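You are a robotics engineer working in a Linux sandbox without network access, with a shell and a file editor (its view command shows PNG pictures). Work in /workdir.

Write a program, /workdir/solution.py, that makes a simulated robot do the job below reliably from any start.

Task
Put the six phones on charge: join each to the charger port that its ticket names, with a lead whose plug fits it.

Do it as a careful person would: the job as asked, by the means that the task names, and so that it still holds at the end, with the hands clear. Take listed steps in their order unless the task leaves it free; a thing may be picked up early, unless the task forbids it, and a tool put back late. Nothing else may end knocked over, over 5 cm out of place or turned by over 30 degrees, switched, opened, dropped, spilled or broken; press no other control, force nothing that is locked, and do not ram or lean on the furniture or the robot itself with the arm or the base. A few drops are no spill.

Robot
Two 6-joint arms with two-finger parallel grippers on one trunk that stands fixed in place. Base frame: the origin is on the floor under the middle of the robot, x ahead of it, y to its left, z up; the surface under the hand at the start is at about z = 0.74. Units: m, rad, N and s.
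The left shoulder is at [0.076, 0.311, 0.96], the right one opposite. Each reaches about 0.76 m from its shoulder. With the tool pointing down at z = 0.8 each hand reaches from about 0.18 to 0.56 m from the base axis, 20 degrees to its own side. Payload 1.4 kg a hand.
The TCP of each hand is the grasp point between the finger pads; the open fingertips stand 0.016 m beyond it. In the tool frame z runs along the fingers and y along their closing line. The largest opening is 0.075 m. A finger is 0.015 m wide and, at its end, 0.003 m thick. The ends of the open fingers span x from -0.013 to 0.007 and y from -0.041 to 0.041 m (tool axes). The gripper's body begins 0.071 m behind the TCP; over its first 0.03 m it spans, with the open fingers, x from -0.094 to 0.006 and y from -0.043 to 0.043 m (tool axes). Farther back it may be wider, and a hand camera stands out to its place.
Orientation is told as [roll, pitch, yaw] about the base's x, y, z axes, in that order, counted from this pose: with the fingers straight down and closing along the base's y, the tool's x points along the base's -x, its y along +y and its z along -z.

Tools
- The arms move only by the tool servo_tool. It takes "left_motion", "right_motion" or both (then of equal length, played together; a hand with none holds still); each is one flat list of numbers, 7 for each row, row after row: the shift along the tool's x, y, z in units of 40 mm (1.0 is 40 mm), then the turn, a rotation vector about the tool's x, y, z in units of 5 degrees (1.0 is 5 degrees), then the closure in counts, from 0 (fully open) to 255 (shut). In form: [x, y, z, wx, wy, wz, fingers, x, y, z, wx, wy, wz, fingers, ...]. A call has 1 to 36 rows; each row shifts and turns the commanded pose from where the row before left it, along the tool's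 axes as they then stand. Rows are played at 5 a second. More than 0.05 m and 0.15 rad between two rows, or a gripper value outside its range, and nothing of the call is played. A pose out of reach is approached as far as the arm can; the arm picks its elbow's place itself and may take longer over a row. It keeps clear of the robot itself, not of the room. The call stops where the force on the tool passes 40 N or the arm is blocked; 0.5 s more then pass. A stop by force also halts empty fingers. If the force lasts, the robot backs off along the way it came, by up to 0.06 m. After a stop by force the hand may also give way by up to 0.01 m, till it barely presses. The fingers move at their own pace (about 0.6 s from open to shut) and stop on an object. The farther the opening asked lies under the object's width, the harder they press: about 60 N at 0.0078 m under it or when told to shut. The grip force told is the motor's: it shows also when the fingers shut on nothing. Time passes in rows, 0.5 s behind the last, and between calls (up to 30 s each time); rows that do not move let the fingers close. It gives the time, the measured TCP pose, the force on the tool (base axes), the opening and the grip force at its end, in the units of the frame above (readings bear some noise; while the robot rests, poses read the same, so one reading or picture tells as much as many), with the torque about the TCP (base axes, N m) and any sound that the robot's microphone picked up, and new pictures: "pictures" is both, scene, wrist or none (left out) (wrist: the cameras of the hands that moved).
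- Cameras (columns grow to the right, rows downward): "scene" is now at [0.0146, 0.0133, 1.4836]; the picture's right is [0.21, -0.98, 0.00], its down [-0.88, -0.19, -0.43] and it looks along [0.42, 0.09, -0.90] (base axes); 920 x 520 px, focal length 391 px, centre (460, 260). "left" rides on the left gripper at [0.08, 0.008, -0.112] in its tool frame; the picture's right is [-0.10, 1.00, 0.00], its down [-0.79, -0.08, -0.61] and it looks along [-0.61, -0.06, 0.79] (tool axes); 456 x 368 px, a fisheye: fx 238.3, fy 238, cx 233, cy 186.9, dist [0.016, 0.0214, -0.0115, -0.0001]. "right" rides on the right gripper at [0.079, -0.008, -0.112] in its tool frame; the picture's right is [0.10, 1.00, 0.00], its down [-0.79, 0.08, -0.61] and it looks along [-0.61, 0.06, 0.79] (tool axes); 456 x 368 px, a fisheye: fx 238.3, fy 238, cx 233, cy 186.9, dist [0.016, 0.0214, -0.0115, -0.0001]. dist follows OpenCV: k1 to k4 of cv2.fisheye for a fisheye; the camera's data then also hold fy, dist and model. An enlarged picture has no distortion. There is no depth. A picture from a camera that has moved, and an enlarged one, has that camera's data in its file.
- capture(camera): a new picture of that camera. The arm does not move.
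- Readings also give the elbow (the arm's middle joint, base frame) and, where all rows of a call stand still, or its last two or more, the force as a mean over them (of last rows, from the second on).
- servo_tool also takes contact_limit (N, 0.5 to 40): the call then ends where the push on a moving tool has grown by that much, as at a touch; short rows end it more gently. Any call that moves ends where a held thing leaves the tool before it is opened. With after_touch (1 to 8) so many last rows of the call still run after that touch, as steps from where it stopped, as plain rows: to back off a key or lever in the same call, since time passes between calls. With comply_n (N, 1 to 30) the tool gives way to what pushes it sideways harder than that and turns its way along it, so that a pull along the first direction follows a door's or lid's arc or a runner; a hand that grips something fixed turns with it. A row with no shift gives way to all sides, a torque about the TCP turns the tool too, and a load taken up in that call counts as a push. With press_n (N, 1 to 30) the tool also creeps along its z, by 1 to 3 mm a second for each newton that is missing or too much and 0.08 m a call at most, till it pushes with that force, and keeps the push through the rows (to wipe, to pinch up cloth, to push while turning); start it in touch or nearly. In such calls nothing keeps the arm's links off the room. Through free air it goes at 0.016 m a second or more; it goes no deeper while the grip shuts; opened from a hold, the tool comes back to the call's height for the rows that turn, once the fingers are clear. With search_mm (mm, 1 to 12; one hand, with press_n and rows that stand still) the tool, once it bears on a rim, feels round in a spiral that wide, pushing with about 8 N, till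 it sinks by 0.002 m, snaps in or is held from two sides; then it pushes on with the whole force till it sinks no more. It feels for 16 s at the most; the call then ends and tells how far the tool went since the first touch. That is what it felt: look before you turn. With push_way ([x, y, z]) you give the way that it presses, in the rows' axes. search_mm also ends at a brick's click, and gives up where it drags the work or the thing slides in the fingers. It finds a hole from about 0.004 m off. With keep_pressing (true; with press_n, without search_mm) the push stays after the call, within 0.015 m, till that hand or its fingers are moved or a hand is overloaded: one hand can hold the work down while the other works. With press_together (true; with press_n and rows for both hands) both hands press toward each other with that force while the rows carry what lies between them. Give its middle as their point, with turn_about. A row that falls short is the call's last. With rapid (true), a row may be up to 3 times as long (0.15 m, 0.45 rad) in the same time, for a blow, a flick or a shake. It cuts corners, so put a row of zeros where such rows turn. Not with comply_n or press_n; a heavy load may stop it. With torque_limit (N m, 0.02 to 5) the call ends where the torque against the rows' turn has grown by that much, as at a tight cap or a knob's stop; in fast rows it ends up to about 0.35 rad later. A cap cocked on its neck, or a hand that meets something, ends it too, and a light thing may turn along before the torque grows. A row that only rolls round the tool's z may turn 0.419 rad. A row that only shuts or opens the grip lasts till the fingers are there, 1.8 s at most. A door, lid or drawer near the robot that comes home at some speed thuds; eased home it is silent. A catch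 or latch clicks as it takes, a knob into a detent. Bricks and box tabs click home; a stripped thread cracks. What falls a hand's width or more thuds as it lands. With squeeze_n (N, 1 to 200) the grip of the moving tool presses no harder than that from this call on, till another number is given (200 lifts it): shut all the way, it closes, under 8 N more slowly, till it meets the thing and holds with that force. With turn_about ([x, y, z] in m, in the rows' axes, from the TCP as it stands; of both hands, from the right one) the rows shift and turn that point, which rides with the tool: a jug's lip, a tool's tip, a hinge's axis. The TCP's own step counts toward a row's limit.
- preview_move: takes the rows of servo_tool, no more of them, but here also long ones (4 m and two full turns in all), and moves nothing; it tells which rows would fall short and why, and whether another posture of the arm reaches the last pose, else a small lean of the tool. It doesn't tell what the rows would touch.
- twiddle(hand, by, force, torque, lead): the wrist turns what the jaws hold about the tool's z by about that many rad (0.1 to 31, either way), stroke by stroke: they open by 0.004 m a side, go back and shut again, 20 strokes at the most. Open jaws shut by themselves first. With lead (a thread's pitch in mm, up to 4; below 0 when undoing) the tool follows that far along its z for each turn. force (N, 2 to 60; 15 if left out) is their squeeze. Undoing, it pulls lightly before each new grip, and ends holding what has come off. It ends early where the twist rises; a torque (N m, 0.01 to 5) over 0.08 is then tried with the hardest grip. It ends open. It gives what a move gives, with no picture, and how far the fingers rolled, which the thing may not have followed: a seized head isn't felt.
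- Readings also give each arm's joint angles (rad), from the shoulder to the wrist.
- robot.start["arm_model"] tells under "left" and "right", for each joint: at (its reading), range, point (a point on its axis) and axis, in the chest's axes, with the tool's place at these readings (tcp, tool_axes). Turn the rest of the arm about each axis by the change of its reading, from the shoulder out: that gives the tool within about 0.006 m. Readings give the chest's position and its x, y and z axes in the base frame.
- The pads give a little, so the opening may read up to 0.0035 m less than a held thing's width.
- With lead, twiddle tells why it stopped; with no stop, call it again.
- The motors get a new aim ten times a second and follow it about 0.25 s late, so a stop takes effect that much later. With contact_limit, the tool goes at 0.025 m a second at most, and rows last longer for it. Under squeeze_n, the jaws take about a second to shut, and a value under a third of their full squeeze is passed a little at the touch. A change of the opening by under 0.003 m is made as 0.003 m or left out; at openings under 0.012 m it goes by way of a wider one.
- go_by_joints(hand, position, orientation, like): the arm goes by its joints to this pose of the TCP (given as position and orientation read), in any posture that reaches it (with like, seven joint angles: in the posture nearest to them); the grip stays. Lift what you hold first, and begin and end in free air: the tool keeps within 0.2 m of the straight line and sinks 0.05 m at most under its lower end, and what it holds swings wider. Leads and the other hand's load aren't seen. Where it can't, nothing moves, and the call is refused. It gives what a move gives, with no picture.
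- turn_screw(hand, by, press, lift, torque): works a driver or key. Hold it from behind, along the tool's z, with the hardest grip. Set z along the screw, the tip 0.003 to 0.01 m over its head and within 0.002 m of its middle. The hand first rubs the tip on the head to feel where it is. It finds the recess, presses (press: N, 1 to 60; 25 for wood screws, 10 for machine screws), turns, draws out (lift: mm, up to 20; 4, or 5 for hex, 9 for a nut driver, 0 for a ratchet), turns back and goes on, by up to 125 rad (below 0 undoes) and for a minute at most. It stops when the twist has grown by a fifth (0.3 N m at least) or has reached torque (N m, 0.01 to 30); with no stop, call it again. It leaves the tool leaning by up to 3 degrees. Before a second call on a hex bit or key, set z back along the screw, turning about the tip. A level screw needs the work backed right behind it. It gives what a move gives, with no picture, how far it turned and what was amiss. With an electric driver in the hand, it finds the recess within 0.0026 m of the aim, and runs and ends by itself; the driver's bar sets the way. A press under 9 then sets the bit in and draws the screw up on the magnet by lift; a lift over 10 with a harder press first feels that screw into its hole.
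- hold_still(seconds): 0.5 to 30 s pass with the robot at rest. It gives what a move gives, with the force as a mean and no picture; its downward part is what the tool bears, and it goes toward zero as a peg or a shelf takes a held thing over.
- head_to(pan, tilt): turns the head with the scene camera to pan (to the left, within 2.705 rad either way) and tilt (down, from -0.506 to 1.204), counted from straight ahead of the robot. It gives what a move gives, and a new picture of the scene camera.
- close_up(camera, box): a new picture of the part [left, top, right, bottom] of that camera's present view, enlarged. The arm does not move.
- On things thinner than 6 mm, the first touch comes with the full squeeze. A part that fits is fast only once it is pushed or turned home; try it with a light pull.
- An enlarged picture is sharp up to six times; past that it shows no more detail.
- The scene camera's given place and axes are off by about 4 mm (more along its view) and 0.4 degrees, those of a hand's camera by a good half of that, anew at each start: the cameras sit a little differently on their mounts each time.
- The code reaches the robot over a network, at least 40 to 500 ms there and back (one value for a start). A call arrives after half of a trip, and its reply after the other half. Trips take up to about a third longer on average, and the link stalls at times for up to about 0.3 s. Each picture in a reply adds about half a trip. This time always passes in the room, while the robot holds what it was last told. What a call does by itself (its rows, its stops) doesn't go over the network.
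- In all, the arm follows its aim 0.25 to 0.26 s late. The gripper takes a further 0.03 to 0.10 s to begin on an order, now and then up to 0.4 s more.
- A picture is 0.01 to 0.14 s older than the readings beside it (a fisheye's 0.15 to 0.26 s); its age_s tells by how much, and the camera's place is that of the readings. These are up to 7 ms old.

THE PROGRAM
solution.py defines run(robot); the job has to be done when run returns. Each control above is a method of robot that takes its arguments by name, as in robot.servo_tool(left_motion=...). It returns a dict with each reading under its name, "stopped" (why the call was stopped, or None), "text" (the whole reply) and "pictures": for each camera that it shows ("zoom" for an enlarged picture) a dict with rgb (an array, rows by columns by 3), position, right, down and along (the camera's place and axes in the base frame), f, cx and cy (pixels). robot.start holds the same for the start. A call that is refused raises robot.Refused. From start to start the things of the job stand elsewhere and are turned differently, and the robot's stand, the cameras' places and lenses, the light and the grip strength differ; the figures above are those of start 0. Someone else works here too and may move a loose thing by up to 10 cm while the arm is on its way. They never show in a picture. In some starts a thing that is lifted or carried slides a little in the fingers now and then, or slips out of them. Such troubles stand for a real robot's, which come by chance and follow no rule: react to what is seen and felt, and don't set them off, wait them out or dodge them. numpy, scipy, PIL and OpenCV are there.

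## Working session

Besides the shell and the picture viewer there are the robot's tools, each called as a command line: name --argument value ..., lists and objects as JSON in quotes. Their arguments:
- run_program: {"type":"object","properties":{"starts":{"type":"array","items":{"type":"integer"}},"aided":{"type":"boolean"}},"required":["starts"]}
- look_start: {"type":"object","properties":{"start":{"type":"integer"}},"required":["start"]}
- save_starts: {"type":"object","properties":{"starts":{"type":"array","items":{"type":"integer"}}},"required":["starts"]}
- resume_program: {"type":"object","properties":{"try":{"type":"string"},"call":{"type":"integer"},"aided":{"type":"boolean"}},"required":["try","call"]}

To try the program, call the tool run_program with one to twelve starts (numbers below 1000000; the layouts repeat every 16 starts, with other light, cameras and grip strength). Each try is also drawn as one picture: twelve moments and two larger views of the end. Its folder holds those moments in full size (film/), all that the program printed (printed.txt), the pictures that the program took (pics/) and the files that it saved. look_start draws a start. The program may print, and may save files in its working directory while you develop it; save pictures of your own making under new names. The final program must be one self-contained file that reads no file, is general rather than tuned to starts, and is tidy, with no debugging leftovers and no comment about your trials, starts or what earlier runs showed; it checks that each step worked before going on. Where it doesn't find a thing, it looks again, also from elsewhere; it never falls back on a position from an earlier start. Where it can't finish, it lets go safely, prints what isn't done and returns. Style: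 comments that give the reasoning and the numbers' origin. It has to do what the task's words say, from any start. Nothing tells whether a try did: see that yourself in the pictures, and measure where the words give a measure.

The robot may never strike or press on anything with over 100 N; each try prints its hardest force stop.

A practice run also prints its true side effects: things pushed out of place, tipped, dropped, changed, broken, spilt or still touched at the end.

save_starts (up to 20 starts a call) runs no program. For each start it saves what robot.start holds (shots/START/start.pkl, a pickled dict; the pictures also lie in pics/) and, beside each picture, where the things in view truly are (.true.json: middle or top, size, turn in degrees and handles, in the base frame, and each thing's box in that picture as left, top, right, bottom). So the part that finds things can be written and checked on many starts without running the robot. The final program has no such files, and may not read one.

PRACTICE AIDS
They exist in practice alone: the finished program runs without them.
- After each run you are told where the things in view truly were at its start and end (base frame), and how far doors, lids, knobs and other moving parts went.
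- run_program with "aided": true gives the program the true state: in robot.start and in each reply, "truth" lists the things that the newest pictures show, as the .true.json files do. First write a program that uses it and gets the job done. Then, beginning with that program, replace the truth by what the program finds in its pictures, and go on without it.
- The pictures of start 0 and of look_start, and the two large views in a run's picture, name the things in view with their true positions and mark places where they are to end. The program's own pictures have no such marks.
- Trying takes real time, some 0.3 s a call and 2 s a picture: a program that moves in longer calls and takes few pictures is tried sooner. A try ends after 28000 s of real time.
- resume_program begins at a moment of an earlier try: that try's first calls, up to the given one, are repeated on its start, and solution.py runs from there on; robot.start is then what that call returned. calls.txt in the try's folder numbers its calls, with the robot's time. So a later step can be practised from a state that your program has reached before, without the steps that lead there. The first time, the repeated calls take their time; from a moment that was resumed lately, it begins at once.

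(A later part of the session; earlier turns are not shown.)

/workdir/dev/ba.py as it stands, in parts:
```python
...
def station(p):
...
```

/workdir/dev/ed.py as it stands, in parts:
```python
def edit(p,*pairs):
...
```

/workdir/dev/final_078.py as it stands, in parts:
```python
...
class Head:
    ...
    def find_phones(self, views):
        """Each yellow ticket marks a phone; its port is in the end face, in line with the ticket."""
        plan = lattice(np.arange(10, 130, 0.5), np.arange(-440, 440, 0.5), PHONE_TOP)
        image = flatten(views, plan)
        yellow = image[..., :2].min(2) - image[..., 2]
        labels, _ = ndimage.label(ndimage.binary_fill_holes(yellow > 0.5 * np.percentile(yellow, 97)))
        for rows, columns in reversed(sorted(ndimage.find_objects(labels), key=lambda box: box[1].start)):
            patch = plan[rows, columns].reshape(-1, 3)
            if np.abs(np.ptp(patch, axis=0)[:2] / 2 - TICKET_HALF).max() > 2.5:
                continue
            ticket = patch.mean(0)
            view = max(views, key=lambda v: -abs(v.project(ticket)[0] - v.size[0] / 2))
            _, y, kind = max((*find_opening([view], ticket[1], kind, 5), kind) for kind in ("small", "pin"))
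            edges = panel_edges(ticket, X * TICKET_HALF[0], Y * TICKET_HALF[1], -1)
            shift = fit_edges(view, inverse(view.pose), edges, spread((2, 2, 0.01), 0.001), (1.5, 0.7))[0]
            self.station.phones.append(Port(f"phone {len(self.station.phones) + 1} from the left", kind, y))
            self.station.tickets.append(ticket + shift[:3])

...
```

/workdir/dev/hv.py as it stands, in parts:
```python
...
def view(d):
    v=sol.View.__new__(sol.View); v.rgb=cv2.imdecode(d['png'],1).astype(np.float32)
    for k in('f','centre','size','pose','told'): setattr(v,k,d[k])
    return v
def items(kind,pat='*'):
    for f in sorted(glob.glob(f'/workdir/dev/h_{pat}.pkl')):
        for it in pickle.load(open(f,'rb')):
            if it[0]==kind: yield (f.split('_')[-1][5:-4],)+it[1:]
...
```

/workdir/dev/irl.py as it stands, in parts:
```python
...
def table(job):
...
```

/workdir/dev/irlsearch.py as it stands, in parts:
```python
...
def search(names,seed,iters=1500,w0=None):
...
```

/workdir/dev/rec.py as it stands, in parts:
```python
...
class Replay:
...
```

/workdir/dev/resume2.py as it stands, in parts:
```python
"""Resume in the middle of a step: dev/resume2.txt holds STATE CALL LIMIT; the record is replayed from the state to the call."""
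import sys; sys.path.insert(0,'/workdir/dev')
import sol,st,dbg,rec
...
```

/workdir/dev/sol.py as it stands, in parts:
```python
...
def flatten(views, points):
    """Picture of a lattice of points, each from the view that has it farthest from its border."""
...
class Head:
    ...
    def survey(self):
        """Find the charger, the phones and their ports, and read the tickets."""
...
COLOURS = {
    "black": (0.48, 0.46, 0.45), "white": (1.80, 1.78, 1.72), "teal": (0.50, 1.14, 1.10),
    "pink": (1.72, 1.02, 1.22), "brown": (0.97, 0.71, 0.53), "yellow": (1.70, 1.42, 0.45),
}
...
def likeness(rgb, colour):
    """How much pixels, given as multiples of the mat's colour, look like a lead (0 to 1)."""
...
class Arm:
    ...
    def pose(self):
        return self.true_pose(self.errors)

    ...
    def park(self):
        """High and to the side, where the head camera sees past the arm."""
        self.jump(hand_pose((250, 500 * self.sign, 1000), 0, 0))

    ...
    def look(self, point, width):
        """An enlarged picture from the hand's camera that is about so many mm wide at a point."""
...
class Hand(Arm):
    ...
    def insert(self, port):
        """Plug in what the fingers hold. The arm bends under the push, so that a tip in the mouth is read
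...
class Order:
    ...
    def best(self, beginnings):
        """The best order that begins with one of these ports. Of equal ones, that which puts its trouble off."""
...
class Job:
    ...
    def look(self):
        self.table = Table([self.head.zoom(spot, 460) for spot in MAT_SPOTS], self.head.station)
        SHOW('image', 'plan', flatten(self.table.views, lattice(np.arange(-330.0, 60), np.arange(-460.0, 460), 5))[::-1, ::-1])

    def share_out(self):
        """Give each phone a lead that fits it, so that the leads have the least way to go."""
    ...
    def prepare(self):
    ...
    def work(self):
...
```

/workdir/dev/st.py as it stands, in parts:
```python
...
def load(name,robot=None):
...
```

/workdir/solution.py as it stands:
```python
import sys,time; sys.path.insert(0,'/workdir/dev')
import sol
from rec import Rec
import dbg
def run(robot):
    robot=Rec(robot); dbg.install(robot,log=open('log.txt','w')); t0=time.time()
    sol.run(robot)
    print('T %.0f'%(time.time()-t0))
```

```bash
cd /workdir && cp dev/final_078.py solution.py; cut -c1-170 runs/078_start481/log.txt | head -24; ls runs/078_start481/ov | tr '\n' ' '; echo; grep -E 'teal wide|heel|in hand.*' runs/078_start491/log.txt | grep -v ' at ' | grep -A4 'MOVE teal wide' | cut -c1-160; grep 'RESULT teal wide' runs/078_start491/log.txt;  for d in runs/078_*; do echo "== $d $(grep -c MOVE $d/log.txt) moves"; grep -E 'SETBACK|NOTE (regrip|lost|lowered|shove|again)|stopped:.*force|heard.*(pop|thud)|pushed -|reseat' $d/log.txt | cut -c1-110 | sed 's/ from the left//' ; done; python3 - <<'EOF'
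import cv2,glob
f=sorted(glob.glob('/workdir/runs/078_start481/ov/*plan*'))[0]; cv2.imwrite('/workdir/v/a.png',cv2.resize(cv2.imread(f),None,fx=1.5,fy=1.5))
EOF
```

```text
[16] black {'wide': [1.47, 0.68, 0.42, 0.37, -0.01], 'small': [1.19, 0.86, 0.27, 0.21, 0.21, 0.17, -0.12], 'pin': [1.48, 0.8, 0.41, 0.38, 0.36, 0.34, 0.19, 0.04]}
[16] white {'wide': [], 'small': [], 'pin': []}
[16] teal {'wide': [1.49, 0.86], 'small': [1.49, 0.89, -0.02], 'pin': [0.85, 0.83, 0.15, -0.01]}
[16] pink {'wide': [], 'small': [], 'pin': []}
[16] brown {'wide': [1.48, 0.73, 0.42], 'small': [0.91, 0.82], 'pin': [1.5, 0.81, -0.01]}
[16] yellow {'wide': [1.5, 0.85], 'small': [1.49, 0.79, -0.05], 'pin': [0.85, 0.8, 0.78, 0.11, 0.07]}
[16] {'black': 'phone 2 from the left', 'white': 'phone 3 from the left', 'teal': 'phone 1 from the left', 'pink': 'phone 4 from the left', 'brown': 'phone 6 from the lef
[30] black {'wide': [1.47, 0.69, 0.45, 0.1, 0.07], 'small': [1.18, 0.86, 0.24, 0.06], 'pin': [1.48, 0.8, 0.8, 0.38, 0.36, 0.34, 0.14]}
[30] white {'wide': [], 'small': [], 'pin': []}
[30] teal {'wide': [1.49, 0.78], 'small': [1.48, 0.89, 0.38], 'pin': [0.85, 0.83, 0.24, 0.15, 0.02]}
[30] pink {'wide': [], 'small': [], 'pin': []}
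[30] brown {'wide': [1.49, 0.72, 0.42], 'small': [0.93, 0.81], 'pin': [1.5, 0.81, 0.0]}
[30] yellow {'wide': [1.5, 0.78], 'small': [1.48, 0.95, -0.05], 'pin': [0.84, 0.8, 0.77, 0.16, 0.09]}
[30] {'black': 'phone 2 from the left', 'white': 'phone 3 from the left', 'teal': 'phone 1 from the left', 'pink': 'phone 4 from the left', 'brown': 'phone 6 from the lef
[39] black {'wide': [1.47, 0.77, 0.42, 0.07, -0.02, -0.07], 'small': [1.04, 0.86, 0.5, 0.28, 0.27, 0.24, 0.22, 0.2, 0.02, 0.0], 'pin': [1.48, 0.8, 0.79, 0.42, 0.39, 0.37,
[39] white {'wide': [], 'small': [], 'pin': []}
[39] teal {'wide': [1.48, 0.89], 'small': [1.49, 0.9, 0.37], 'pin': [0.85, 0.76, 0.26, 0.04, -0.0]}
[39] pink {'wide': [], 'small': [], 'pin': []}
[39] brown {'wide': [1.49, 0.74, 0.42], 'small': [0.94, 0.82], 'pin': [1.5, 0.81, -0.01]}
[39] yellow {'wide': [1.5, 0.85], 'small': [1.49, 0.95, -0.03], 'pin': [0.85, 0.81, 0.78, 0.06, 0.02]}
[39] {'black': 'phone 2 from the left', 'white': 'phone 3 from the left', 'teal': 'phone 1 from the left', 'pink': 'phone 4 from the left', 'brown': 'phone 6 from the lef
[39] DONE 0
0016a_plan.jpg 0030a_plan.jpg 0039a_plan.jpg 
[363] MOVE teal wide plug [-98. 220.] -19 charger port 2 ['l'] q1.47 land 0 slide 0 room 7  
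[367] see teal wide plug share 1.00 [-0.11  0.74 -0.73  0.53 -0.16 -0.44] first 1.00
[369] see teal wide plug share 1.00 [-0.12  1.3  -0.9   0.04  0.36  0.08] first 1.00
[374] in hand share 0.84 [ 0.43  0.   -0.11  1.9  -0.23 -0.17] first 0.84
[376] in hand share 0.83 [ 0.29  0.   -0.11 -0.06 -0.48  0.01] first 0.83
[391] RESULT teal wide plug rock 0 [10.34  0.79 -0.53] True
== runs/078_start480 13 moves
[352] MOVE white wide plug reseat charger port 1 ['left']
== runs/078_start481 0 moves
== runs/078_start482 12 moves
== runs/078_start483 12 moves
== runs/078_start484 13 moves
== runs/078_start488 13 moves
[232] SETBACK the white small plug does not go into phone 4
== runs/078_start490 12 moves
== runs/078_start491 12 moves
== runs/078_start492 15 moves
[378] SETBACK the arm was stopped
== runs/078_start493 12 moves
== runs/078_start495 18 moves
[522] SETBACK the arm was held back
[529] MOVE teal small plug reseat phone 1 ['left']
[557] heard pop
[565] NOTE lost phone 1 teal small plug
== runs/078_start497 14 moves
```

View /workdir/v/a.png

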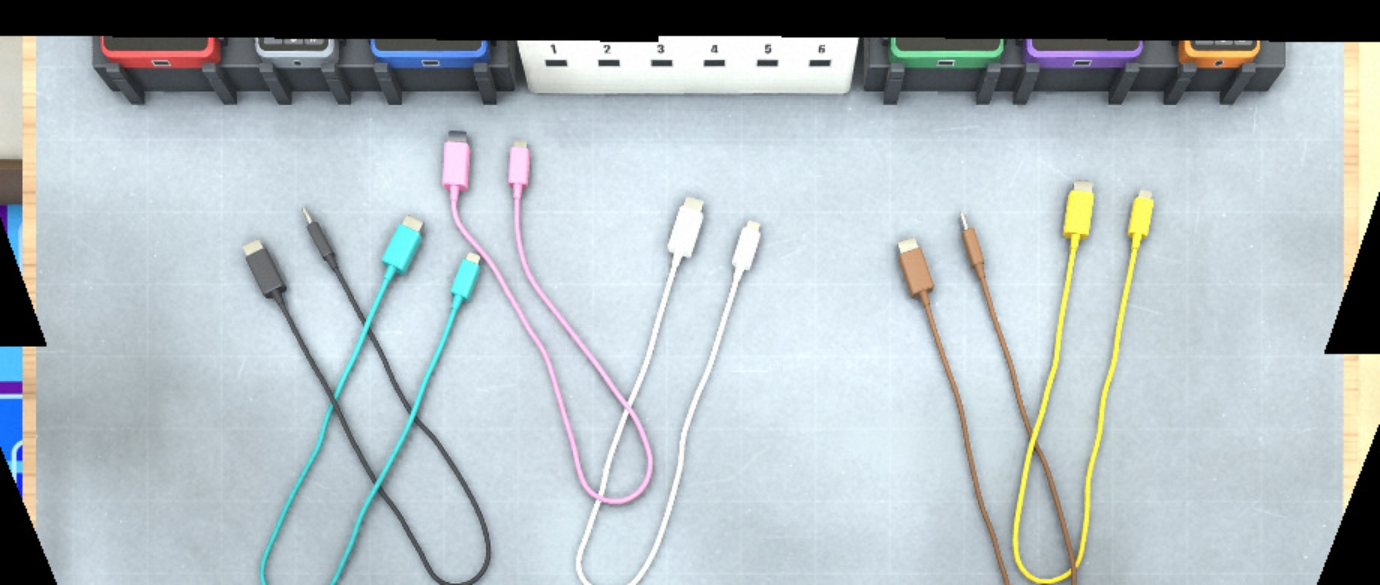

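```bash
cd /workdir && grep -n 'likeness(\|contrast(\|own_tint(\|COLOURS\[' src/*.py | cut -c1-170; sed -n 90,146p src/d_plugs.py; sed -n 154,170p src/d_plugs.py; sed -n 53,125p src/f_table.py
```

```text
src/d_plugs.py:50:def own_tint(colour):
src/d_plugs.py:51:    return np.dot(COLOURS[colour], OPPONENTS) / (np.mean(COLOURS[colour]) + 0.1)
src/d_plugs.py:54:def likeness(rgb, colour):
src/d_plugs.py:62:    tint = tint / own_tint(colour)
src/d_plugs.py:66:def contrast(rgb, colour):
src/d_plugs.py:70:    own = np.array(COLOURS[colour]) @ OPPONENTS
src/d_plugs.py:108:        slope = -ndimage.gaussian_filter1d(contrast(line, colour), 1.0, order=1)
src/d_plugs.py:117:            fits = (likeness(inner, colour) > 0.4) & (contrast(outer, colour) < 0.6 * contrast(inner, colour))
src/d_plugs.py:119:        rise *= (likeness(inner, colour) > 0.4) | grey & (colour in ("black", "white"))
src/d_plugs.py:136:        tint = tint / own_tint(colour)
src/f_table.py:76:        self.masks = {colour: (likeness(image / self.mat, colour) * ground).astype(np.float32) for colour in COLOURS}
    """Fit a plug's body to its outline; poses are in the station frame. Returns the pose, its
    covariance and the share of the outline that agrees. Where the hand shades the plug's top, the
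    crease between that and the light rear face is fitted too; it tells pitch from distance."""
    rgb, mask, shape = view.rgb / mat, view.cover(hidden), SHAPES[kind]

    def outline(pose):
        points, normals = silhouette(view, pose, shape.body)
        pixels = view.pixels(carry(pose, points))
        sleeve = cv2.convexHull(view.pixels(carry(pose, shape.sleeve)).astype(np.float32))
        keep = view.inside(pixels, 3) & (sample(mask, pixels[None])[0] == 0)
        keep &= [cv2.pointPolygonTest(sleeve, pixel, False) < 0 for pixel in pixels]
        crease = shape.creases[shaded & (shape.creases[:, 10:] @ guess[2, :3] > 0.6)]
        return (np.vstack([points[keep], crease[:, :3]]),
                np.vstack([normals[keep], edge_normals(view, pose, crease)[1]]),
                np.r_[np.ones(keep.sum(), bool), np.zeros(len(crease), bool)])

    def find(pixels, normals, outside, reach):
        line = profiles(rgb, pixels, normals, reach + 4)
        slope = -ndimage.gaussian_filter1d(contrast(line, colour), 1.0, order=1)
        inner, outer = np.roll(line, 3, 1), np.roll(line, -3, 1)
        light, grey = inner.mean(-1), np.abs(inner @ OPPONENTS) < 0.3 * inner.mean(-1)
        if colour == "white":  # shade dims it to the mat's grey, and gloss lifts black nearly as far
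            fits = grey & (light > 0.6)
        elif colour == "black":
            rim = np.minimum(light, np.roll(light, -2, 1))  # a glossy top may be lighter than the shade beside it
            fits = grey & (light < 0.9) & (rim < 0.88 * outer.mean(-1))
        else:
            fits = (likeness(inner, colour) > 0.4) & (contrast(outer, colour) < 0.6 * contrast(inner, colour))
        rise = ndimage.gaussian_filter1d(np.log(line.mean(-1) + 0.2), 1.0, order=1)
        rise *= (likeness(inner, colour) > 0.4) | grey & (colour in ("black", "white"))
        return np.where(outside, steepest(slope, fits & (slope > 0.015), reach), steepest(rise, rise > 0.012, reach))

    change, left, points, agree = fit_pose(view, inverse(view.pose) @ guess, doubt, outline, find, reaches, 0.5)
    return guess @ motion(change), left, agree.mean() if len(agree) else 0.0


def strange_area(view, mat, colour, face, hidden):
    """How many square mm of a plug's face, given by its corners, show a patch of another lead's colour."""
    rgb = cv2.GaussianBlur(view.rgb, (0, 0), 2) / mat
    shown, light = view.cover([face]) > view.cover(hidden), rgb.mean(2)
    tint = rgb @ OPPONENTS / (light + 0.1)
    if not shown.any():
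        return 0.0
    if colour in ("black", "white"):
        strange = (np.abs(tint) > 0.25) | (light > 1 if colour == "black" else light < 0.3)
    else:
        tint = tint / own_tint(colour)
        strange = ((tint.real < 0.5 * np.median(tint.real[shown])) | (tint.real > 1.35)
                   | (np.abs(tint.imag) > 0.2 + 0.3 * tint.real))
    scale = view.f / np.linalg.norm(face.mean(0) - view.pose[:3, 3])
    disc = cv2.getStructuringElement(cv2.MORPH_ELLIPSE, (int(1.5 * scale) | 1,) * 2)  # takes out glints and fringes
    return cv2.morphologyEx((strange & shown).astype(np.uint8), cv2.MORPH_OPEN, disc).sum() / scale ** 2


def template(kind, yaw):
    """What a plug that lies on the mat looks like in a plan of 1 mm cells, about its body's middle:
    the lead's colour on the body and the sleeve, and none in a band around the body."""


def plug_candidates(mask, kind):
    """Places in a plan where the body of such a plug may lie: (score, row, column, yaw), best first."""
    thick = cv2.distanceTransform((cv2.blur(mask, (3, 3)) > 0.5).astype(np.uint8), cv2.DIST_L2, 5) > 2.9
    padded, found = np.pad(mask, 50), {}
    yaws = np.arange(-180, 180, 7.5) * DEG
    templates = [template(kind, yaw) for yaw in yaws]
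    for rows, columns in ndimage.find_objects(ndimage.label(ndimage.binary_dilation(thick, iterations=3))[0]):
        window = padded[rows.start + 10:rows.stop + 90, columns.start + 10:columns.stop + 90]
        score = np.array([cv2.matchTemplate(window, pattern, cv2.TM_CCORR) for pattern in templates])
        top = score.max(0)
        for row, column in zip(*np.nonzero((top == ndimage.maximum_filter(top, 13)) & (top > 0.35))):
            cell = rows.start + row - 4, columns.start + column - 4
            if min(cell) >= 0 and np.less(cell, mask.shape).all():
                found[top[row, column]] = (*cell, yaws[score[:, row, column].argmax()])  # once, where windows overlap
    return [(score, *found[score]) for score in sorted(found, reverse=True)]
class Table:
    """The mat as the head camera sees it now: a plan of 1 mm cells with a mask for each lead."""

    PLAN = lattice(np.arange(-404.0, -4), np.arange(-560.0, 560), 5)

    def __init__(self, views, station):
        self.views, self.station = views, station
        self.eye = views[0].pose[:3, 3]
        image = flatten(views, self.PLAN)
        usual = np.median(image[200:, 200:-200][image[200:, 200:-200].any(2)], axis=0)
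        # The table's wooden edge has the colour of a lead: keep to the hull of the mat's largest patch.
        ratio = image / usual
        plain = (np.abs(ratio @ OPPONENTS) < 0.13 * ratio.mean(2)) & (np.abs(ratio.mean(2) - 1) < 0.35)
        plain = cv2.morphologyEx(plain.astype(np.uint8), cv2.MORPH_OPEN, np.ones((5, 5)))
        labels, _ = ndimage.label(cv2.morphologyEx(plain, cv2.MORPH_CLOSE, np.ones((9, 9))))
        patch = (labels == np.bincount(labels.ravel())[1:].argmax() + 1).astype(np.uint8)
        ground = cv2.fillConvexPoly(patch, cv2.convexHull(cv2.findNonZero(patch)), 1) * image.any(2)
        # The light is uneven, so the mat's colour is taken locally, as the median over 6 cm.
        coarse = np.where((ground * plain)[..., None], image, usual)[2::4, 2::4].astype(np.uint8)
        self.mat = cv2.resize(cv2.blur(cv2.medianBlur(coarse, 15).astype(np.float32), (5, 5)), ground.shape[::-1])
        # Along the station's foot runs a band of shade, which is not to be taken for the black lead.
        band = (image / self.mat)[-40:].mean(2)
        self.mat[-40:] *= np.clip(ndimage.median_filter(band, (1, 81)), 0.55, 1)[..., None]
        self.masks = {colour: (likeness(image / self.mat, colour) * ground).astype(np.float32) for colour in COLOURS}
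        for port in station.phones:  # the cradles are as dark as a lead
            self.masks["black"][(self.PLAN[..., 0] > -13) & (np.abs(self.PLAN[..., 1] - port.place[1]) < 55)] = 0
        self.covered = np.max(list(self.masks.values()), axis=0)
        for port in station.filled():
            self.masks[port.colour] *= 1 - self.hidden_by(carry(rigid(port.place), SHAPES[port.kind].hull))
        self.cords = {colour: self.points(colour) for colour in COLOURS}

    def at_height(self, points, heights):
        """Points moved along the head camera's lines of sight."""
        return self.eye + (points - self.eye) * ((heights - self.eye[2]) / (points[..., 2] - self.eye[2]))[..., None]

    def cells(self, points):
        """Column and row at which the plan shows points."""
        return (self.at_height(points, self.PLAN[0, 0, 2]) - self.PLAN[0, 0])[..., 1::-1]

    def hidden_by(self, solid):
        mask = np.zeros(self.PLAN.shape[:2], np.uint8)
        return cv2.fillConvexPoly(mask, cv2.convexHull(self.cells(solid).round().astype(np.int32)), 1)

    def tidied(self, colour):
        """A lead's mask without specks."""
        mask = self.masks[colour] > 0.5
        if colour == "black":  # the shadows at the foot of the station and of the other leads are as dark
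            others = np.max([self.masks[other] for other in COLOURS if other != colour], axis=0) > 0.5
            mask &= ~ndimage.binary_dilation(others, np.ones((9, 9))) & (self.PLAN[..., 0] < -24)
        labels, _ = ndimage.label(ndimage.binary_opening(mask, np.ones((2, 2))))
        return (labels > 0) & (np.bincount(labels.ravel())[labels] > 30)

    def points(self, colour):
        """Points 2 mm apart all over a lead. From a port its cord hangs out some 15 cm before it meets the mat."""
        points = self.PLAN[::2, ::2][self.tidied(colour)[::2, ::2]]
        ports = [port.place for port in self.station.filled() if port.colour == colour]
        if not ports:
            return points
        distance = np.linalg.norm((points[:, None] - ports)[..., :2], axis=2).min(1)
        return self.at_height(points, np.interp(distance, (45, 160), (PORT_HEIGHT, 5)))

    def fit(self, colour, kind, guess, doubt, reaches):
        middle = carry(guess, SHAPES[kind].middle)
        view = max(self.views, key=lambda v: np.minimum(v.project(middle), v.size - v.project(middle)).min())
        mat = sample(self.mat, self.cells(middle)[None, None])[0, 0]
        pose, _, share = fit_plug(view, mat, colour, kind, guess, doubt, reaches)
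        return Plug(colour, kind, pose, share)

    def sightings(self, colour, kind):
        """Where such a plug may lie, the best first. A lead runs on behind its plug, but not before it."""
        shape, found = SHAPES[kind], []
        for score, row, column, yaw in plug_candidates(self.masks[colour], kind)[:10]:
            lying = rigid(self.at_height(self.PLAN[row, column], shape.height / 2)) @ turned(Z, yaw)
```

```bash
cd /workdir && python3 - <<'EOF'
import glob,cv2,numpy as np,re
seen={}; hands=[]
for d in sorted(glob.glob('runs/*_start*')):
    s=int(d.split('start')[1]); f=sorted(glob.glob(d+'/ov/*plan*'))
    if f and s not in seen and int(d[5:8])>=30:
        im=cv2.imread(f[0])
        if im.shape[:2]!=(390,920): continue
        seen[s]=np.median(im[100:,100:-100].reshape(-1,3),0)[::-1]
        try:
            for l in open(d+'/log.txt'):
                m=re.search(r'\] mat \[(.*)\]',l)
                if m: hands.append((s,np.array(m[1].split(),float)))
        except FileNotFoundError: pass
v=np.array(list(seen.values())); print(len(v),np.percentile(v.mean(1),[0,2,10,50,90,98,100]).round())
print([(s,seen[s].astype(int).tolist()) for s in sorted(seen,key=lambda s:-seen[s].mean())[:8]])
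print([(s,seen[s].astype(int).tolist()) for s in sorted(seen,key=lambda s:seen[s].mean())[:3]])
h=np.array([x[1] for x in hands]); print(len(h),np.percentile(h.mean(1),[0,2,10,50,90,98,100]).round())
print([(s,x.astype(int).tolist()) for s,x in sorted(hands,key=lambda x:-x[1].mean())[:8]])
print([(s,x.astype(int).tolist()) for s,x in sorted(hands,key=lambda x:x[1].mean())[:3]])
EOF
```

```text
166 [ 99. 104. 114. 132. 148. 164. 218.]
[(481, [206, 220, 228]), (346, [169, 189, 213]), (181, [156, 166, 184]), (480, [164, 164, 166]), (491, [154, 161, 170]), (37, [164, 156, 152]), (183, [162, 152, 151]), (35, [150, 154, 156])]
[(275, [98, 99, 99]), (105, [93, 100, 104]), (493, [96, 103, 108])]
330 [ 76.  90. 100. 115. 134. 147. 172.]
[(35, [170, 174, 171]), (71, [154, 154, 154]), (321, [148, 153, 154]), (183, [143, 149, 154]), (346, [139, 144, 158]), (372, [148, 149, 143]), (59, [141, 147, 153]), (380, [142, 148, 149])]
[(47, [74, 77, 77]), (433, [83, 82, 81]), (278, [83, 85, 86])]
```

save_starts --starts '[1000,1001,1002,1003,1004,1005,1006,1007,1008,1009,1010,1011,1012,1013,1014,1015,1016,1017,1018,1019]'

```text
shots/1000: start.pkl, pics/000_scene.true.json, pics/000_right.true.json, pics/000_left.true.json
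shots/1001: start.pkl, pics/000_scene.true.json, pics/000_right.true.json, pics/000_left.true.json
shots/1002: start.pkl, pics/000_scene.true.json, pics/000_right.true.json, pics/000_left.true.json
shots/1003: start.pkl, pics/000_scene.true.json, pics/000_right.true.json, pics/000_left.true.json
shots/1004: start.pkl, pics/000_scene.true.json, pics/000_right.true.json, pics/000_left.true.json
shots/1005: start.pkl, pics/000_scene.true.json, pics/000_right.true.json, pics/000_left.true.json
shots/1006: start.pkl, pics/000_scene.true.json, pics/000_right.true.json, pics/000_left.true.json
shots/1007: start.pkl, pics/000_scene.true.json, pics/000_right.true.json, pics/000_left.true.json
shots/1008: start.pkl, pics/000_scene.true.json, pics/000_right.true.json, pics/000_left.true.json
shots/1009: start.pkl, pics/000_scene.true.json, pics/000_right.true.json, pics/000_left.true.json
shots/1010: start.pkl, pics/000_scene.true.json, pics/000_right.true.json, pics/000_left.true.json
shots/1011: start.pkl, pics/000_scene.true.json, pics/000_right.true.json, pics/000_left.true.json
shots/1012: start.pkl, pics/000_scene.true.json, pics/000_right.true.json, pics/000_left.true.json
shots/1013: start.pkl, pics/000_scene.true.json, pics/000_right.true.json, pics/000_left.true.json
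shots/1014: start.pkl, pics/000_scene.true.json, pics/000_right.true.json, pics/000_left.true.json
shots/1015: start.pkl, pics/000_scene.true.json, pics/000_right.true.json, pics/000_left.true.json
shots/1016: start.pkl, pics/000_scene.true.json, pics/000_right.true.json, pics/000_left.true.json
shots/1017: start.pkl, pics/000_scene.true.json, pics/000_right.true.json, pics/000_left.true.json
shots/1018: start.pkl, pics/000_scene.true.json, pics/000_right.true.json, pics/000_left.true.json
shots/1019: start.pkl, pics/000_scene.true.json, pics/000_right.true.json, pics/000_left.true.json
```

```bash
cd /workdir; python3 - <<'EOF'
import cv2,glob,numpy as np,sys
sys.path.insert(0,'dev')
import sol,rec
sol.DBG=lambda *a:None; sol.SHOW=lambda *a:None
R=rec.Replay('runs/078_start481'); job=sol.Job(R)
for h in job.hands: h.park()
job.head.survey(); job.look(); T=job.table
im=sol.flatten(T.views,T.PLAN)
print('mat',T.mat[300,560])
def cut(name,x,y,n=9,dy=1):
    r,c=int(x+404),int(y+560)
    print(name,' '.join('%d/%d/%d'%tuple(im[r,c+k]) for k in range(-n,n+1,dy)))
# plugs (plan picture at 1.5x: column -> y, row -> x)
for name,col,row in (('white',686,230),('pink',456,165),('yellow',1079,212),('teal',402,250),('whitecord',655,330),('pinkcord',500,275)):
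    cut(name,59-row/1.5,459-col/1.5,12 if 'cord' not in name else 5,2 if 'cord' not in name else 1)
EOF
ls shots | tail -n 3; ls shots/1000 shots/1000/pics
```

```text
mat [218.44876 233.31876 242.03938]
white 186/199/209 153/164/173 121/130/134 254/254/255 255/255/255 255/254/255 252/253/254 254/254/254 254/255/254 254/254/255 255/255/255 252/252/252 157/168/177
pink 176/188/198 138/148/155 213/161/183 255/195/241 255/225/255 250/222/252 255/226/255 253/221/253 255/226/254 255/224/255 254/208/251 164/171/182 181/193/204
yellow 191/203/210 170/182/188 150/157/148 254/252/97 253/252/103 255/255/106 254/254/105 254/254/107 253/253/103 255/254/106 255/253/87 202/190/128 140/149/155
teal 142/156/163 111/127/132 81/169/169 77/207/207 117/254/254 111/252/253 112/254/254 105/250/252 108/254/255 105/254/254 105/255/254 104/254/254 145/188/192
whitecord 206/221/228 195/208/217 186/197/205 165/176/181 255/255/255 253/252/252 253/253/252 243/245/246 185/196/204 198/211/220 201/216/223
pinkcord 192/203/212 188/202/210 185/197/207 178/187/197 177/172/186 228/183/216 255/215/254 255/217/255 247/194/233 178/158/177 158/166/176
7
8
9
shots/1000:
pics
start.pkl

shots/1000/pics:
000_left.json
000_left.png
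000_left.true.json
000_right.json
000_right.png
000_right.true.json
000_scene.json
000_scene.png
000_scene.true.json
```

```bash
cd /workdir && cat > dev/expo.py <<'EOF'
import glob,cv2,json,numpy as np,sys,os
def level(png):
    j=json.load(open(png[:-4]+'.json')); im=cv2.imread(png)[...,::-1].astype(float)
    P=np.array([[x,y,0.74] for x in np.arange(0.25,0.5,0.01) for y in np.arange(-0.4,0.4,0.01)])
    c=(P-j['position'])@np.array([j['right'],j['down'],j['along']]).T; c=c[c[:,2]>0.05]
    if 'dist' in j:
        r=np.hypot(c[:,0],c[:,1]); th=np.arctan2(r,c[:,2]); uv=c[:,:2]/r[:,None]*th[:,None]*j['f']; uv=uv[th<0.7]
    else: uv=c[:,:2]/c[:,2:]*j['f']
    uv=(uv+(j['cx'],j['cy'])).round().astype(int); uv=uv[(uv>=0).all(1)&(uv<im.shape[1::-1]).all(1)]
    v=im[uv[:,1],uv[:,0]]; v=v[(np.ptp(v,axis=1)<0.3*v.mean(1))]
    return np.percentile(v.mean(1),65) if len(v)>20 else np.nan
rows={}
for d in glob.glob('/workdir/runs/*_start*')+glob.glob('/workdir/shots/*'):
    s=int(d.split('start')[1] if 'start' in os.path.basename(d) else os.path.basename(d))
    if s in rows or not os.path.exists(d+'/pics/000_left.json'): continue
    rows[s]=[level(f'{d}/pics/000_{c}.png') for c in ('scene','left','right')]
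v=np.array(list(rows.values())); print(len(v)); print(np.nanpercentile(v,[0,2,10,50,90,98,100],axis=0).round().T)
print('corr',np.corrcoef(np.log(v[~np.isnan(v).any(1)]).T).round(2)[0])
for k in range(3): print(k,[(s,np.nan_to_num(rows[s]).astype(int).tolist()) for s in sorted(rows,key=lambda s:-np.nan_to_num(rows[s][k]))[:5]],'low',[(s,int(rows[s][k])) for s in sorted(rows,key=lambda s:np.nan_to_num(rows[s][k],nan=999))[:3]])
EOF
python3 dev/expo.py; python3 - <<'EOF'
import cv2,numpy as np
rows=[]
for d in ('078_start481','078_start497'):
    ims=[cv2.imread(f'/workdir/runs/{d}/pics/000_{c}.png') for c in ('scene','left','right')]
    rows.append(np.hstack([cv2.resize(i,(i.shape[1]*300//i.shape[0],300)) for i in ims]))
cv2.imwrite('/workdir/v/a.png',np.vstack(rows))
EOF
```

```text
254
[[ 98. 102. 113. 127. 148. 162. 215.]
 [ 85. 100. 110. 125. 148. 162. 178.]
 [ 95. 105. 113. 130. 152. 171. 184.]]
corr [1.   0.56 0.46]
0 [(481, [215, 130, 124]), (346, [178, 155, 152]), (480, [172, 173, 161]), (4, [164, 155, 155]), (6, [163, 142, 146])] low [(275, 98), (493, 99), (1, 100)]
1 [(144, [150, 178, 143]), (480, [172, 173, 161]), (5, [145, 169, 158]), (360, [131, 168, 127]), (484, [155, 168, 152])] low [(47, 84), (113, 91), (433, 96)]
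2 [(71, [138, 118, 184]), (35, [148, 138, 182]), (183, [148, 147, 180]), (1000, [124, 116, 177]), (352, [140, 160, 172])] low [(278, 95), (295, 95), (244, 101)]
```

View /workdir/v/a.png

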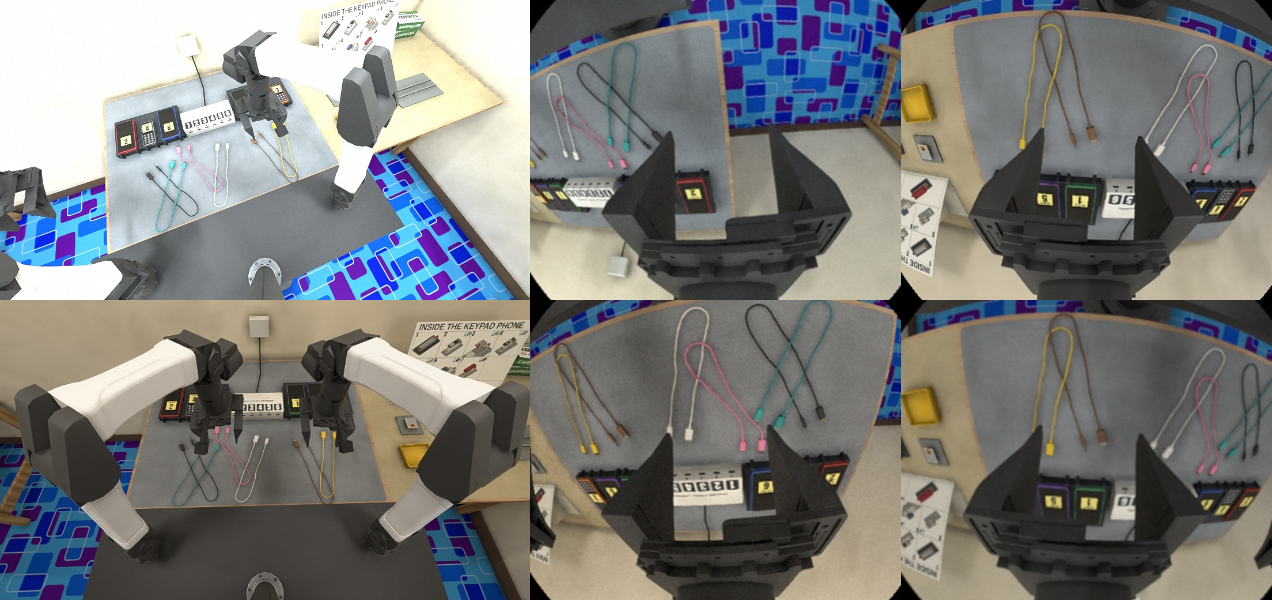

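```bash
cd /workdir && cat > /tmp/e.py <<'EOF'
import sys; sys.path.insert(0,'dev')
from ed import edit
edit('d_plugs.py',
('''def own_tint(colour):
''','''def relative(rgb, mat):
    """Pixels as multiples of the mat's colour. A camera that shows the mat brighter than 175 clips the light leads
    till they pale into it. A clipped channel is then taken from the colour that, in some shade, fits the pixel best."""
    ratio, clipped = rgb / mat, (rgb > 245) & (np.max(mat, -1, keepdims=True) > 175)
    some, palette = clipped.any(-1), np.array([(1, 1, 1), *COLOURS.values()])[:, None]
    seen, sound = ratio[some], ~clipped[some]
    shade = ((seen / palette * sound).sum(2) + 0.01) / (sound.sum(1) + 0.01)  # 1 where no channel tells
    guesses = palette * np.clip(shade, 0.6, 1.15)[..., None]
    mended = np.where(sound, seen, np.maximum(guesses, seen))
    ratio[some] = mended[np.linalg.norm(mended - guesses, axis=2).argmin(0), np.arange(len(seen))]
    return ratio


def own_tint(colour):
'''),
('rgb, mask, shape = view.rgb / mat, view.cover','rgb, mask, shape = relative(view.rgb, mat), view.cover'),
('rgb = cv2.GaussianBlur(view.rgb, (0, 0), 2) / mat','rgb = cv2.GaussianBlur(relative(view.rgb, mat), (0, 0), 2)'))
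edit('f_table.py',
('''        self.masks = {colour: (likeness(image / self.mat, colour) * ground).astype(np.float32) for colour in COLOURS}
''','''        ratio = relative(image, self.mat)
        self.masks = {colour: (likeness(ratio, colour) * ground).astype(np.float32) for colour in COLOURS}
'''))
EOF
python3 /tmp/e.py && python3 dev/build.py && grep -n 'rgb' src/a_geom.py | head; sed -n 126,160p src/f_table.py; cat dev/rec.py | head -60; python3 - <<'EOF'
import cv2,glob,numpy as np,sys
sys.path.insert(0,'dev')
import sol,rec
sol.DBG=lambda *a:print(*a) if isinstance(a[1:2] and a[1],dict) else None; sol.SHOW=lambda *a:None
R=rec.Replay('runs/078_start481'); job=sol.Job(R)
for h in job.hands: h.park()
job.head.survey(); print(job.share_out(), {c:(p[0].name,p[1].name) for c,p in job.leads.items()}); T=job.table
out=np.zeros(T.PLAN.shape)
for c,m in T.masks.items(): out+=m[...,None]*np.array(sol.COLOURS[c])*140
cv2.imwrite('v/a.png',np.clip(out,0,255)[::-1,::-1,::-1][:330,100:-100])
EOF
```

```text
87:        self.rgb = picture["rgb"].astype(np.float32)
90:        self.size = np.array(self.rgb.shape[1::-1])
106:        mask = np.zeros(self.rgb.shape[:2], np.uint8)
134:        image[room > best] = sample(view.rgb, pixels)[room > best]
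            lying = rigid(self.at_height(self.PLAN[row, column], shape.height / 2)) @ turned(Z, yaw)
            fits = [self.fit(colour, kind, lying @ rigid(X * shift - shape.middle),
                             spread((3, 1.5, 0.3), (3, 2, 6)), (3, 2, 1, 1)) for shift in (-4, 0, 4)]
            plug = max(fits, key=lambda plug: plug.quality)
            behind, before = self.trail(plug), self.trail(plug.about_face())
            plug.quality += 0.5 * score - 0.3 * ramp(behind, 5, 0) - 0.4 * ramp(before, 4, 10)
            found.append(plug)
        return sorted(found, key=lambda plug: -plug.quality)

    def trail(self, plug):
        """At how many of twelve places behind a plug its cord shows."""
        cells = [self.cells(place[:3, 3] + 2 * Z) for place in self.cord_behind(plug, 15)[3:]]
        return sum(sample(self.masks[plug.colour], cell[None, None])[0, 0] for cell in cells)

    def at_port(self, port, colour):
        """The plug that sits or hangs in a port."""
        doubt = spread((2.5, 0.3, 0.2), (1, 1, 4))
        fits = [self.fit(colour, port.kind, rigid(port.place - X * out), doubt, (3, 2, 1, 1)) for out in (0, 4, 8)]
        return max(fits, key=lambda plug: plug.quality)

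    def gapes(self, port):
        """Whether a port is plainly empty. The limits lie midway between what empty and filled ports score."""
        return find_opening(self.views, port.place[1], port.kind, 1.5)[0] > (0.86 if port.kind == "wide" else 0.42)

    def cord_behind(self, plug, count=50):
        """Places 4 mm apart along the cord behind a plug, each heading for the plug. The cord is
        followed through stretches where other leads cover it, or where it runs in the shade of the station's foot."""
        support = np.maximum(self.masks[plug.colour], 0.4 * np.maximum(self.covered, self.PLAN[..., 0] > -14))
        place, places = plug.footing() @ rigid(X * (GRIP_AT - 1) * plug.shape.length), []
        ahead = np.outer(-np.arange(2, 15), X) + 2 * Z
        for _ in range(count):
            ways = [place @ turned(Z, angle) for angle in np.array([0, -6, 6, -12, 12, -20, 20, -28, 28]) * DEG]
            lines = np.array([carry(way, ahead) for way in ways])
            scores = (sample(support, self.cells(lines)) * (lines[..., 0] < -2)).mean(1)
            if scores.max() < 0.3 or place[0, 3] < -390:
"""Recorder / replayer of robot calls (development only)."""
import pickle, cv2, numpy as np
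def pack(r):
    r=dict(r); ps={}
    for k,p in (r.get('pictures') or {}).items():
        p=dict(p); p['rgb']=cv2.imencode('.png',np.ascontiguousarray(p['rgb']),[cv2.IMWRITE_PNG_COMPRESSION,1])[1].tobytes(); ps[k]=p
    r['pictures']=ps; return r
def unpack(r):
    r=dict(r); ps={}
    for k,p in r['pictures'].items():
        p=dict(p); p['rgb']=cv2.imdecode(np.frombuffer(p['rgb'],np.uint8),1); ps[k]=p
    r['pictures']=ps; return r
class Rec:
    def __init__(s,robot):
        s.robot=robot; s.start=robot.start; s.Refused=robot.Refused; s.f=open('rec.pkl','wb'); s.n=0; s.last=robot.start
        pickle.dump(('start',{},pack(robot.start)),s.f)
    def __getattr__(s,name):
        def call(**kw):
            r=getattr(s.robot,name)(**kw); s.n+=1; s.last=r
            pickle.dump((name,kw,pack(r)),s.f); s.f.flush(); return r
        return call
def load(run):
    out=[]
    with open(run+'/rec.pkl','rb') as f:
        while True:
            try: out.append(pickle.load(f))
            except EOFError: return out
class Replay:
    class Refused(Exception): pass
    def __init__(s,run): s.log=load(run); s.start=unpack(s.log[0][2]); s.n=0; s.last=s.start
    def __getattr__(s,name):
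        def call(**kw):
            s.n+=1
            if s.n>=len(s.log): raise SystemExit('end of record')
            if s.log[s.n][0]!=name: raise SystemExit(f'diverged at {s.n}: {name} vs {s.log[s.n][0]}')
            s.last=unpack(s.log[s.n][2]); return s.last
        return call
black {'wide': [1.47, 0.66, 0.42, -0.01, -0.05], 'small': [1.19, 0.86, 0.27, 0.21, 0.2, 0.17, -0.12], 'pin': [1.48, 0.8, 0.41, 0.38, 0.36, 0.34, 0.19, 0.04]}
white {'wide': [1.49, 0.79], 'small': [1.48, 0.99], 'pin': [1.07, 0.83, -0.07]}
teal {'wide': [1.49, 0.86], 'small': [1.49, 0.91, -0.09], 'pin': [0.87, 0.82, 0.16, -0.02]}
pink {'wide': [1.49, 0.88], 'small': [1.49, 0.98], 'pin': [1.03, 0.8, 0.11]}
brown {'wide': [1.48, 0.73, 0.45], 'small': [0.85, 0.82], 'pin': [1.5, 0.81, -0.01]}
yellow {'wide': [1.49, 0.86], 'small': [1.48, 0.81, -0.05], 'pin': [0.84, 0.83, 0.78, 0.23, 0.07]}
True {'black': ('phone 2 from the left', 'charger port 4'), 'white': ('phone 4 from the left', 'charger port 1'), 'teal': ('phone 1 from the left', 'charger port 2'), 'pink': ('phone 3 from the left', 'charger port 6'), 'brown': ('phone 6 from the left', 'charger port 3'), 'yellow': ('phone 5 from the left', 'charger port 5')}[ WARN:0@18.900] global loadsave.cpp:1063 imwrite_ Unsupported depth image for selected encoder is fallbacked to CV_8U.
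```

View /workdir/v/a.png

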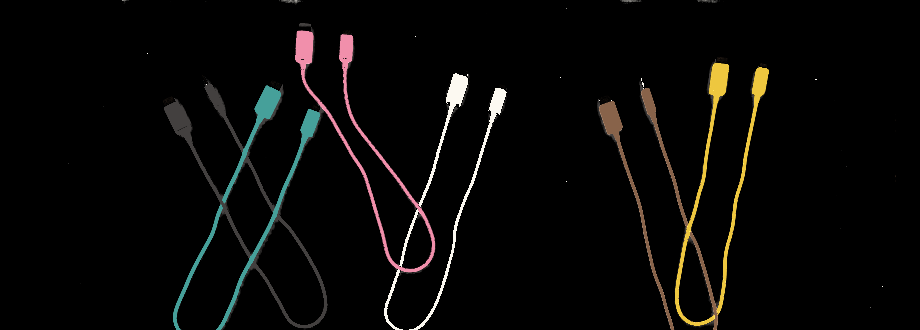

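```bash
cd /workdir && cat > dev/gain.py <<'EOF'
"""usage: gain.py prep|step level names...  Replays with all cameras scaled so that the mat shows at a level."""
import sys; sys.path.insert(0,'/workdir/dev')
import numpy as np, sol, rec, st
mode,levels,names=sys.argv[1],[float(v) for v in sys.argv[2].split(',')],sys.argv[3:]
G={}; plain=rec.unpack; sol.SHOW=lambda *a:None
def unpack(r):
    r=plain(r)
    for k,p in r['pictures'].items():
        z,y=p['position'][2],p['position'][1]
        cam='scene' if z>1.35 else 'left' if np.linalg.norm(np.subtract(p['position'],r['left_position']))<np.linalg.norm(np.subtract(p['position'],r['right_position'])) else 'right'
        p['rgb']=np.clip(p['rgb']*G.get(cam,1),0,255).astype(np.uint8)
    return r
rec.unpack=unpack
class Stop(BaseException): pass
def go(name,level):
    log=[]; sol.DBG=lambda *a:log.append(a)
    run=name.split('_')[0]; R=rec.Replay('/workdir/runs/'+run.replace('s','_start'))
    G.clear()
    if level: G.update({c:level/m for c,m in BASE.items()})
    end='ok'
    try:
        if mode=='prep':
            job=sol.Job(R); job.prepare()
        else:
            R.n=int(name.split('_')[1]); job=st.load(name,R); job.laid_out=set(job.head.station.phones)
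            for h in job.hands: h.mat=np.minimum(h.mat*G.get(h.side,1),255)
            at=job.attempt
            def once(*a): at(*a); raise Stop
            job.attempt=once; job.work()
    except Stop: pass
    except SystemExit as e: end=str(e)[:16]
    except sol.Setback as e: end=str(e)
    return job,log,end
for name in names:
    job,log,end=go(name,0); BASE={'scene':np.median(job.table.mat[250:350,400:700]),**{h.side:h.mat.mean() for h in job.hands}}; ref=job
    for level in [0]+levels:
        if level: job,log,end=go(name,level)
        if mode=='prep':
            same={c:[(p.name,p.kind) for p in v] for c,v in job.leads.items()}=={c:[(p.name,p.kind) for p in v] for c,v in ref.leads.items()}
            print(name,level,end,'same',same,[np.abs(h.pose[:3,3]-r.pose[:3,3]).max().round(1) for h,r in zip(job.hands,ref.hands)] if end=='ok' else '',flush=True)
        else:
            o=[]
            for a in log:
                if a[0]=='MOVE': o.append('%s %s %s'%(a[1],a[2],a[6] if len(a)>6 else ''))
                if a[0]=='see': o.append('see'+a[2][5:])
                if str(a[0]).startswith('in hand'): o.append('hand%s p%.0f'%(a[0][13:],a[1][4]))
                if a[0]=='before': o.append(str(a[1].round(1)))
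                if a[0]=='SETBACK' or str(a[0]).startswith('NOTE lost'): o.append(str(a[1]))
            print(name,int(level),' '.join(o),end,flush=True)
EOF
(timeout 560 python3 dev/gain.py prep 65,190,220 078s482 078s490 077s430 > /tmp/g1.txt 2>&1 &) ; timeout 560 python3 dev/gain.py step 65,190,220 069s377_43 069s377_84 069s377_118 069s377_348 069s377_422 > /tmp/g2.txt 2>&1; sleep 5; cat /tmp/g1.txt /tmp/g2.txt | cut -c1-190
```

```text
Traceback (most recent call last):
  File "/workdir/dev/gain.py", line 35, in <module>
    job,log,end=go(name,0); BASE={'scene':np.median(job.table.mat[250:350,400:700]),**{h.side:h.mat.mean() for h in job.hands}}; ref=job
                                                                                              ^^^^^^^^^^
AttributeError: 'NoneType' object has no attribute 'mean'
Traceback (most recent call last):
  File "/workdir/dev/gain.py", line 35, in <module>
    job,log,end=go(name,0); BASE={'scene':np.median(job.table.mat[250:350,400:700]),**{h.side:h.mat.mean() for h in job.hands}}; ref=job
                ~~^^^^^^^^
  File "/workdir/dev/gain.py", line 29, in go
    job.attempt=once; job.work()
                      ~~~~~~~~^^
  File "/workdir/dev/sol.py", line 2029, in work
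    self.attempt(self.connect, plugs.get(port), port)
    ~~~~~~~~~~~~^^^^^^^^^^^^^^^^^^^^^^^^^^^^^^^^^^^^^
  File "/workdir/dev/gain.py", line 28, in once
    def once(*a): at(*a); raise Stop
                  ~~^^^^
  File "/workdir/dev/sol.py", line 1994, in attempt
    step(plug, port)
    ~~~~^^^^^^^^^^^^
  File "/workdir/dev/sol.py", line 1967, in connect
    self.busy.pick(taken, landing, slide, wary=tries < 15)
    ~~~~~~~~~~~~~~^^^^^^^^^^^^^^^^^^^^^^^^^^^^^^^^^^^^^^^^
  File "/workdir/dev/sol.py", line 1285, in pick
    self.hover(plug.grasp(landing), plug.shape.width + SPARE, 52)
    ~~~~~~~~~~^^^^^^^^^^^^^^^^^^^^^^^^^^^^^^^^^^^^^^^^^^^^^^^^^^^
  File "/workdir/dev/sol.py", line 1244, in hover
    self.locate(self.look(ahead, 260), self.station)
                ~~~~~~~~~^^^^^^^^^^^^
  File "/workdir/dev/sol.py", line 876, in look
    reply = self.robot.close_up(camera=self.side, box=[int(v) for v in np.r_[middle - half, middle + half]])
  File "/workdir/dev/rec.py", line 36, in call
    s.last=unpack(s.log[s.n][2]); return s.last
           ~~~~~~^^^^^^^^^^^^^^^
  File "/workdir/dev/gain.py", line 10, in unpack
    cam='scene' if z>1.35 else 'left' if np.linalg.norm(np.subtract(p['position'],r['left_position']))<np.linalg.norm(np.subtract(p['position'],r['right_position'])) else 'right'
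                                                                                  ~^^^^^^^^^^^^^^^^^
KeyError: 'left_position'
```

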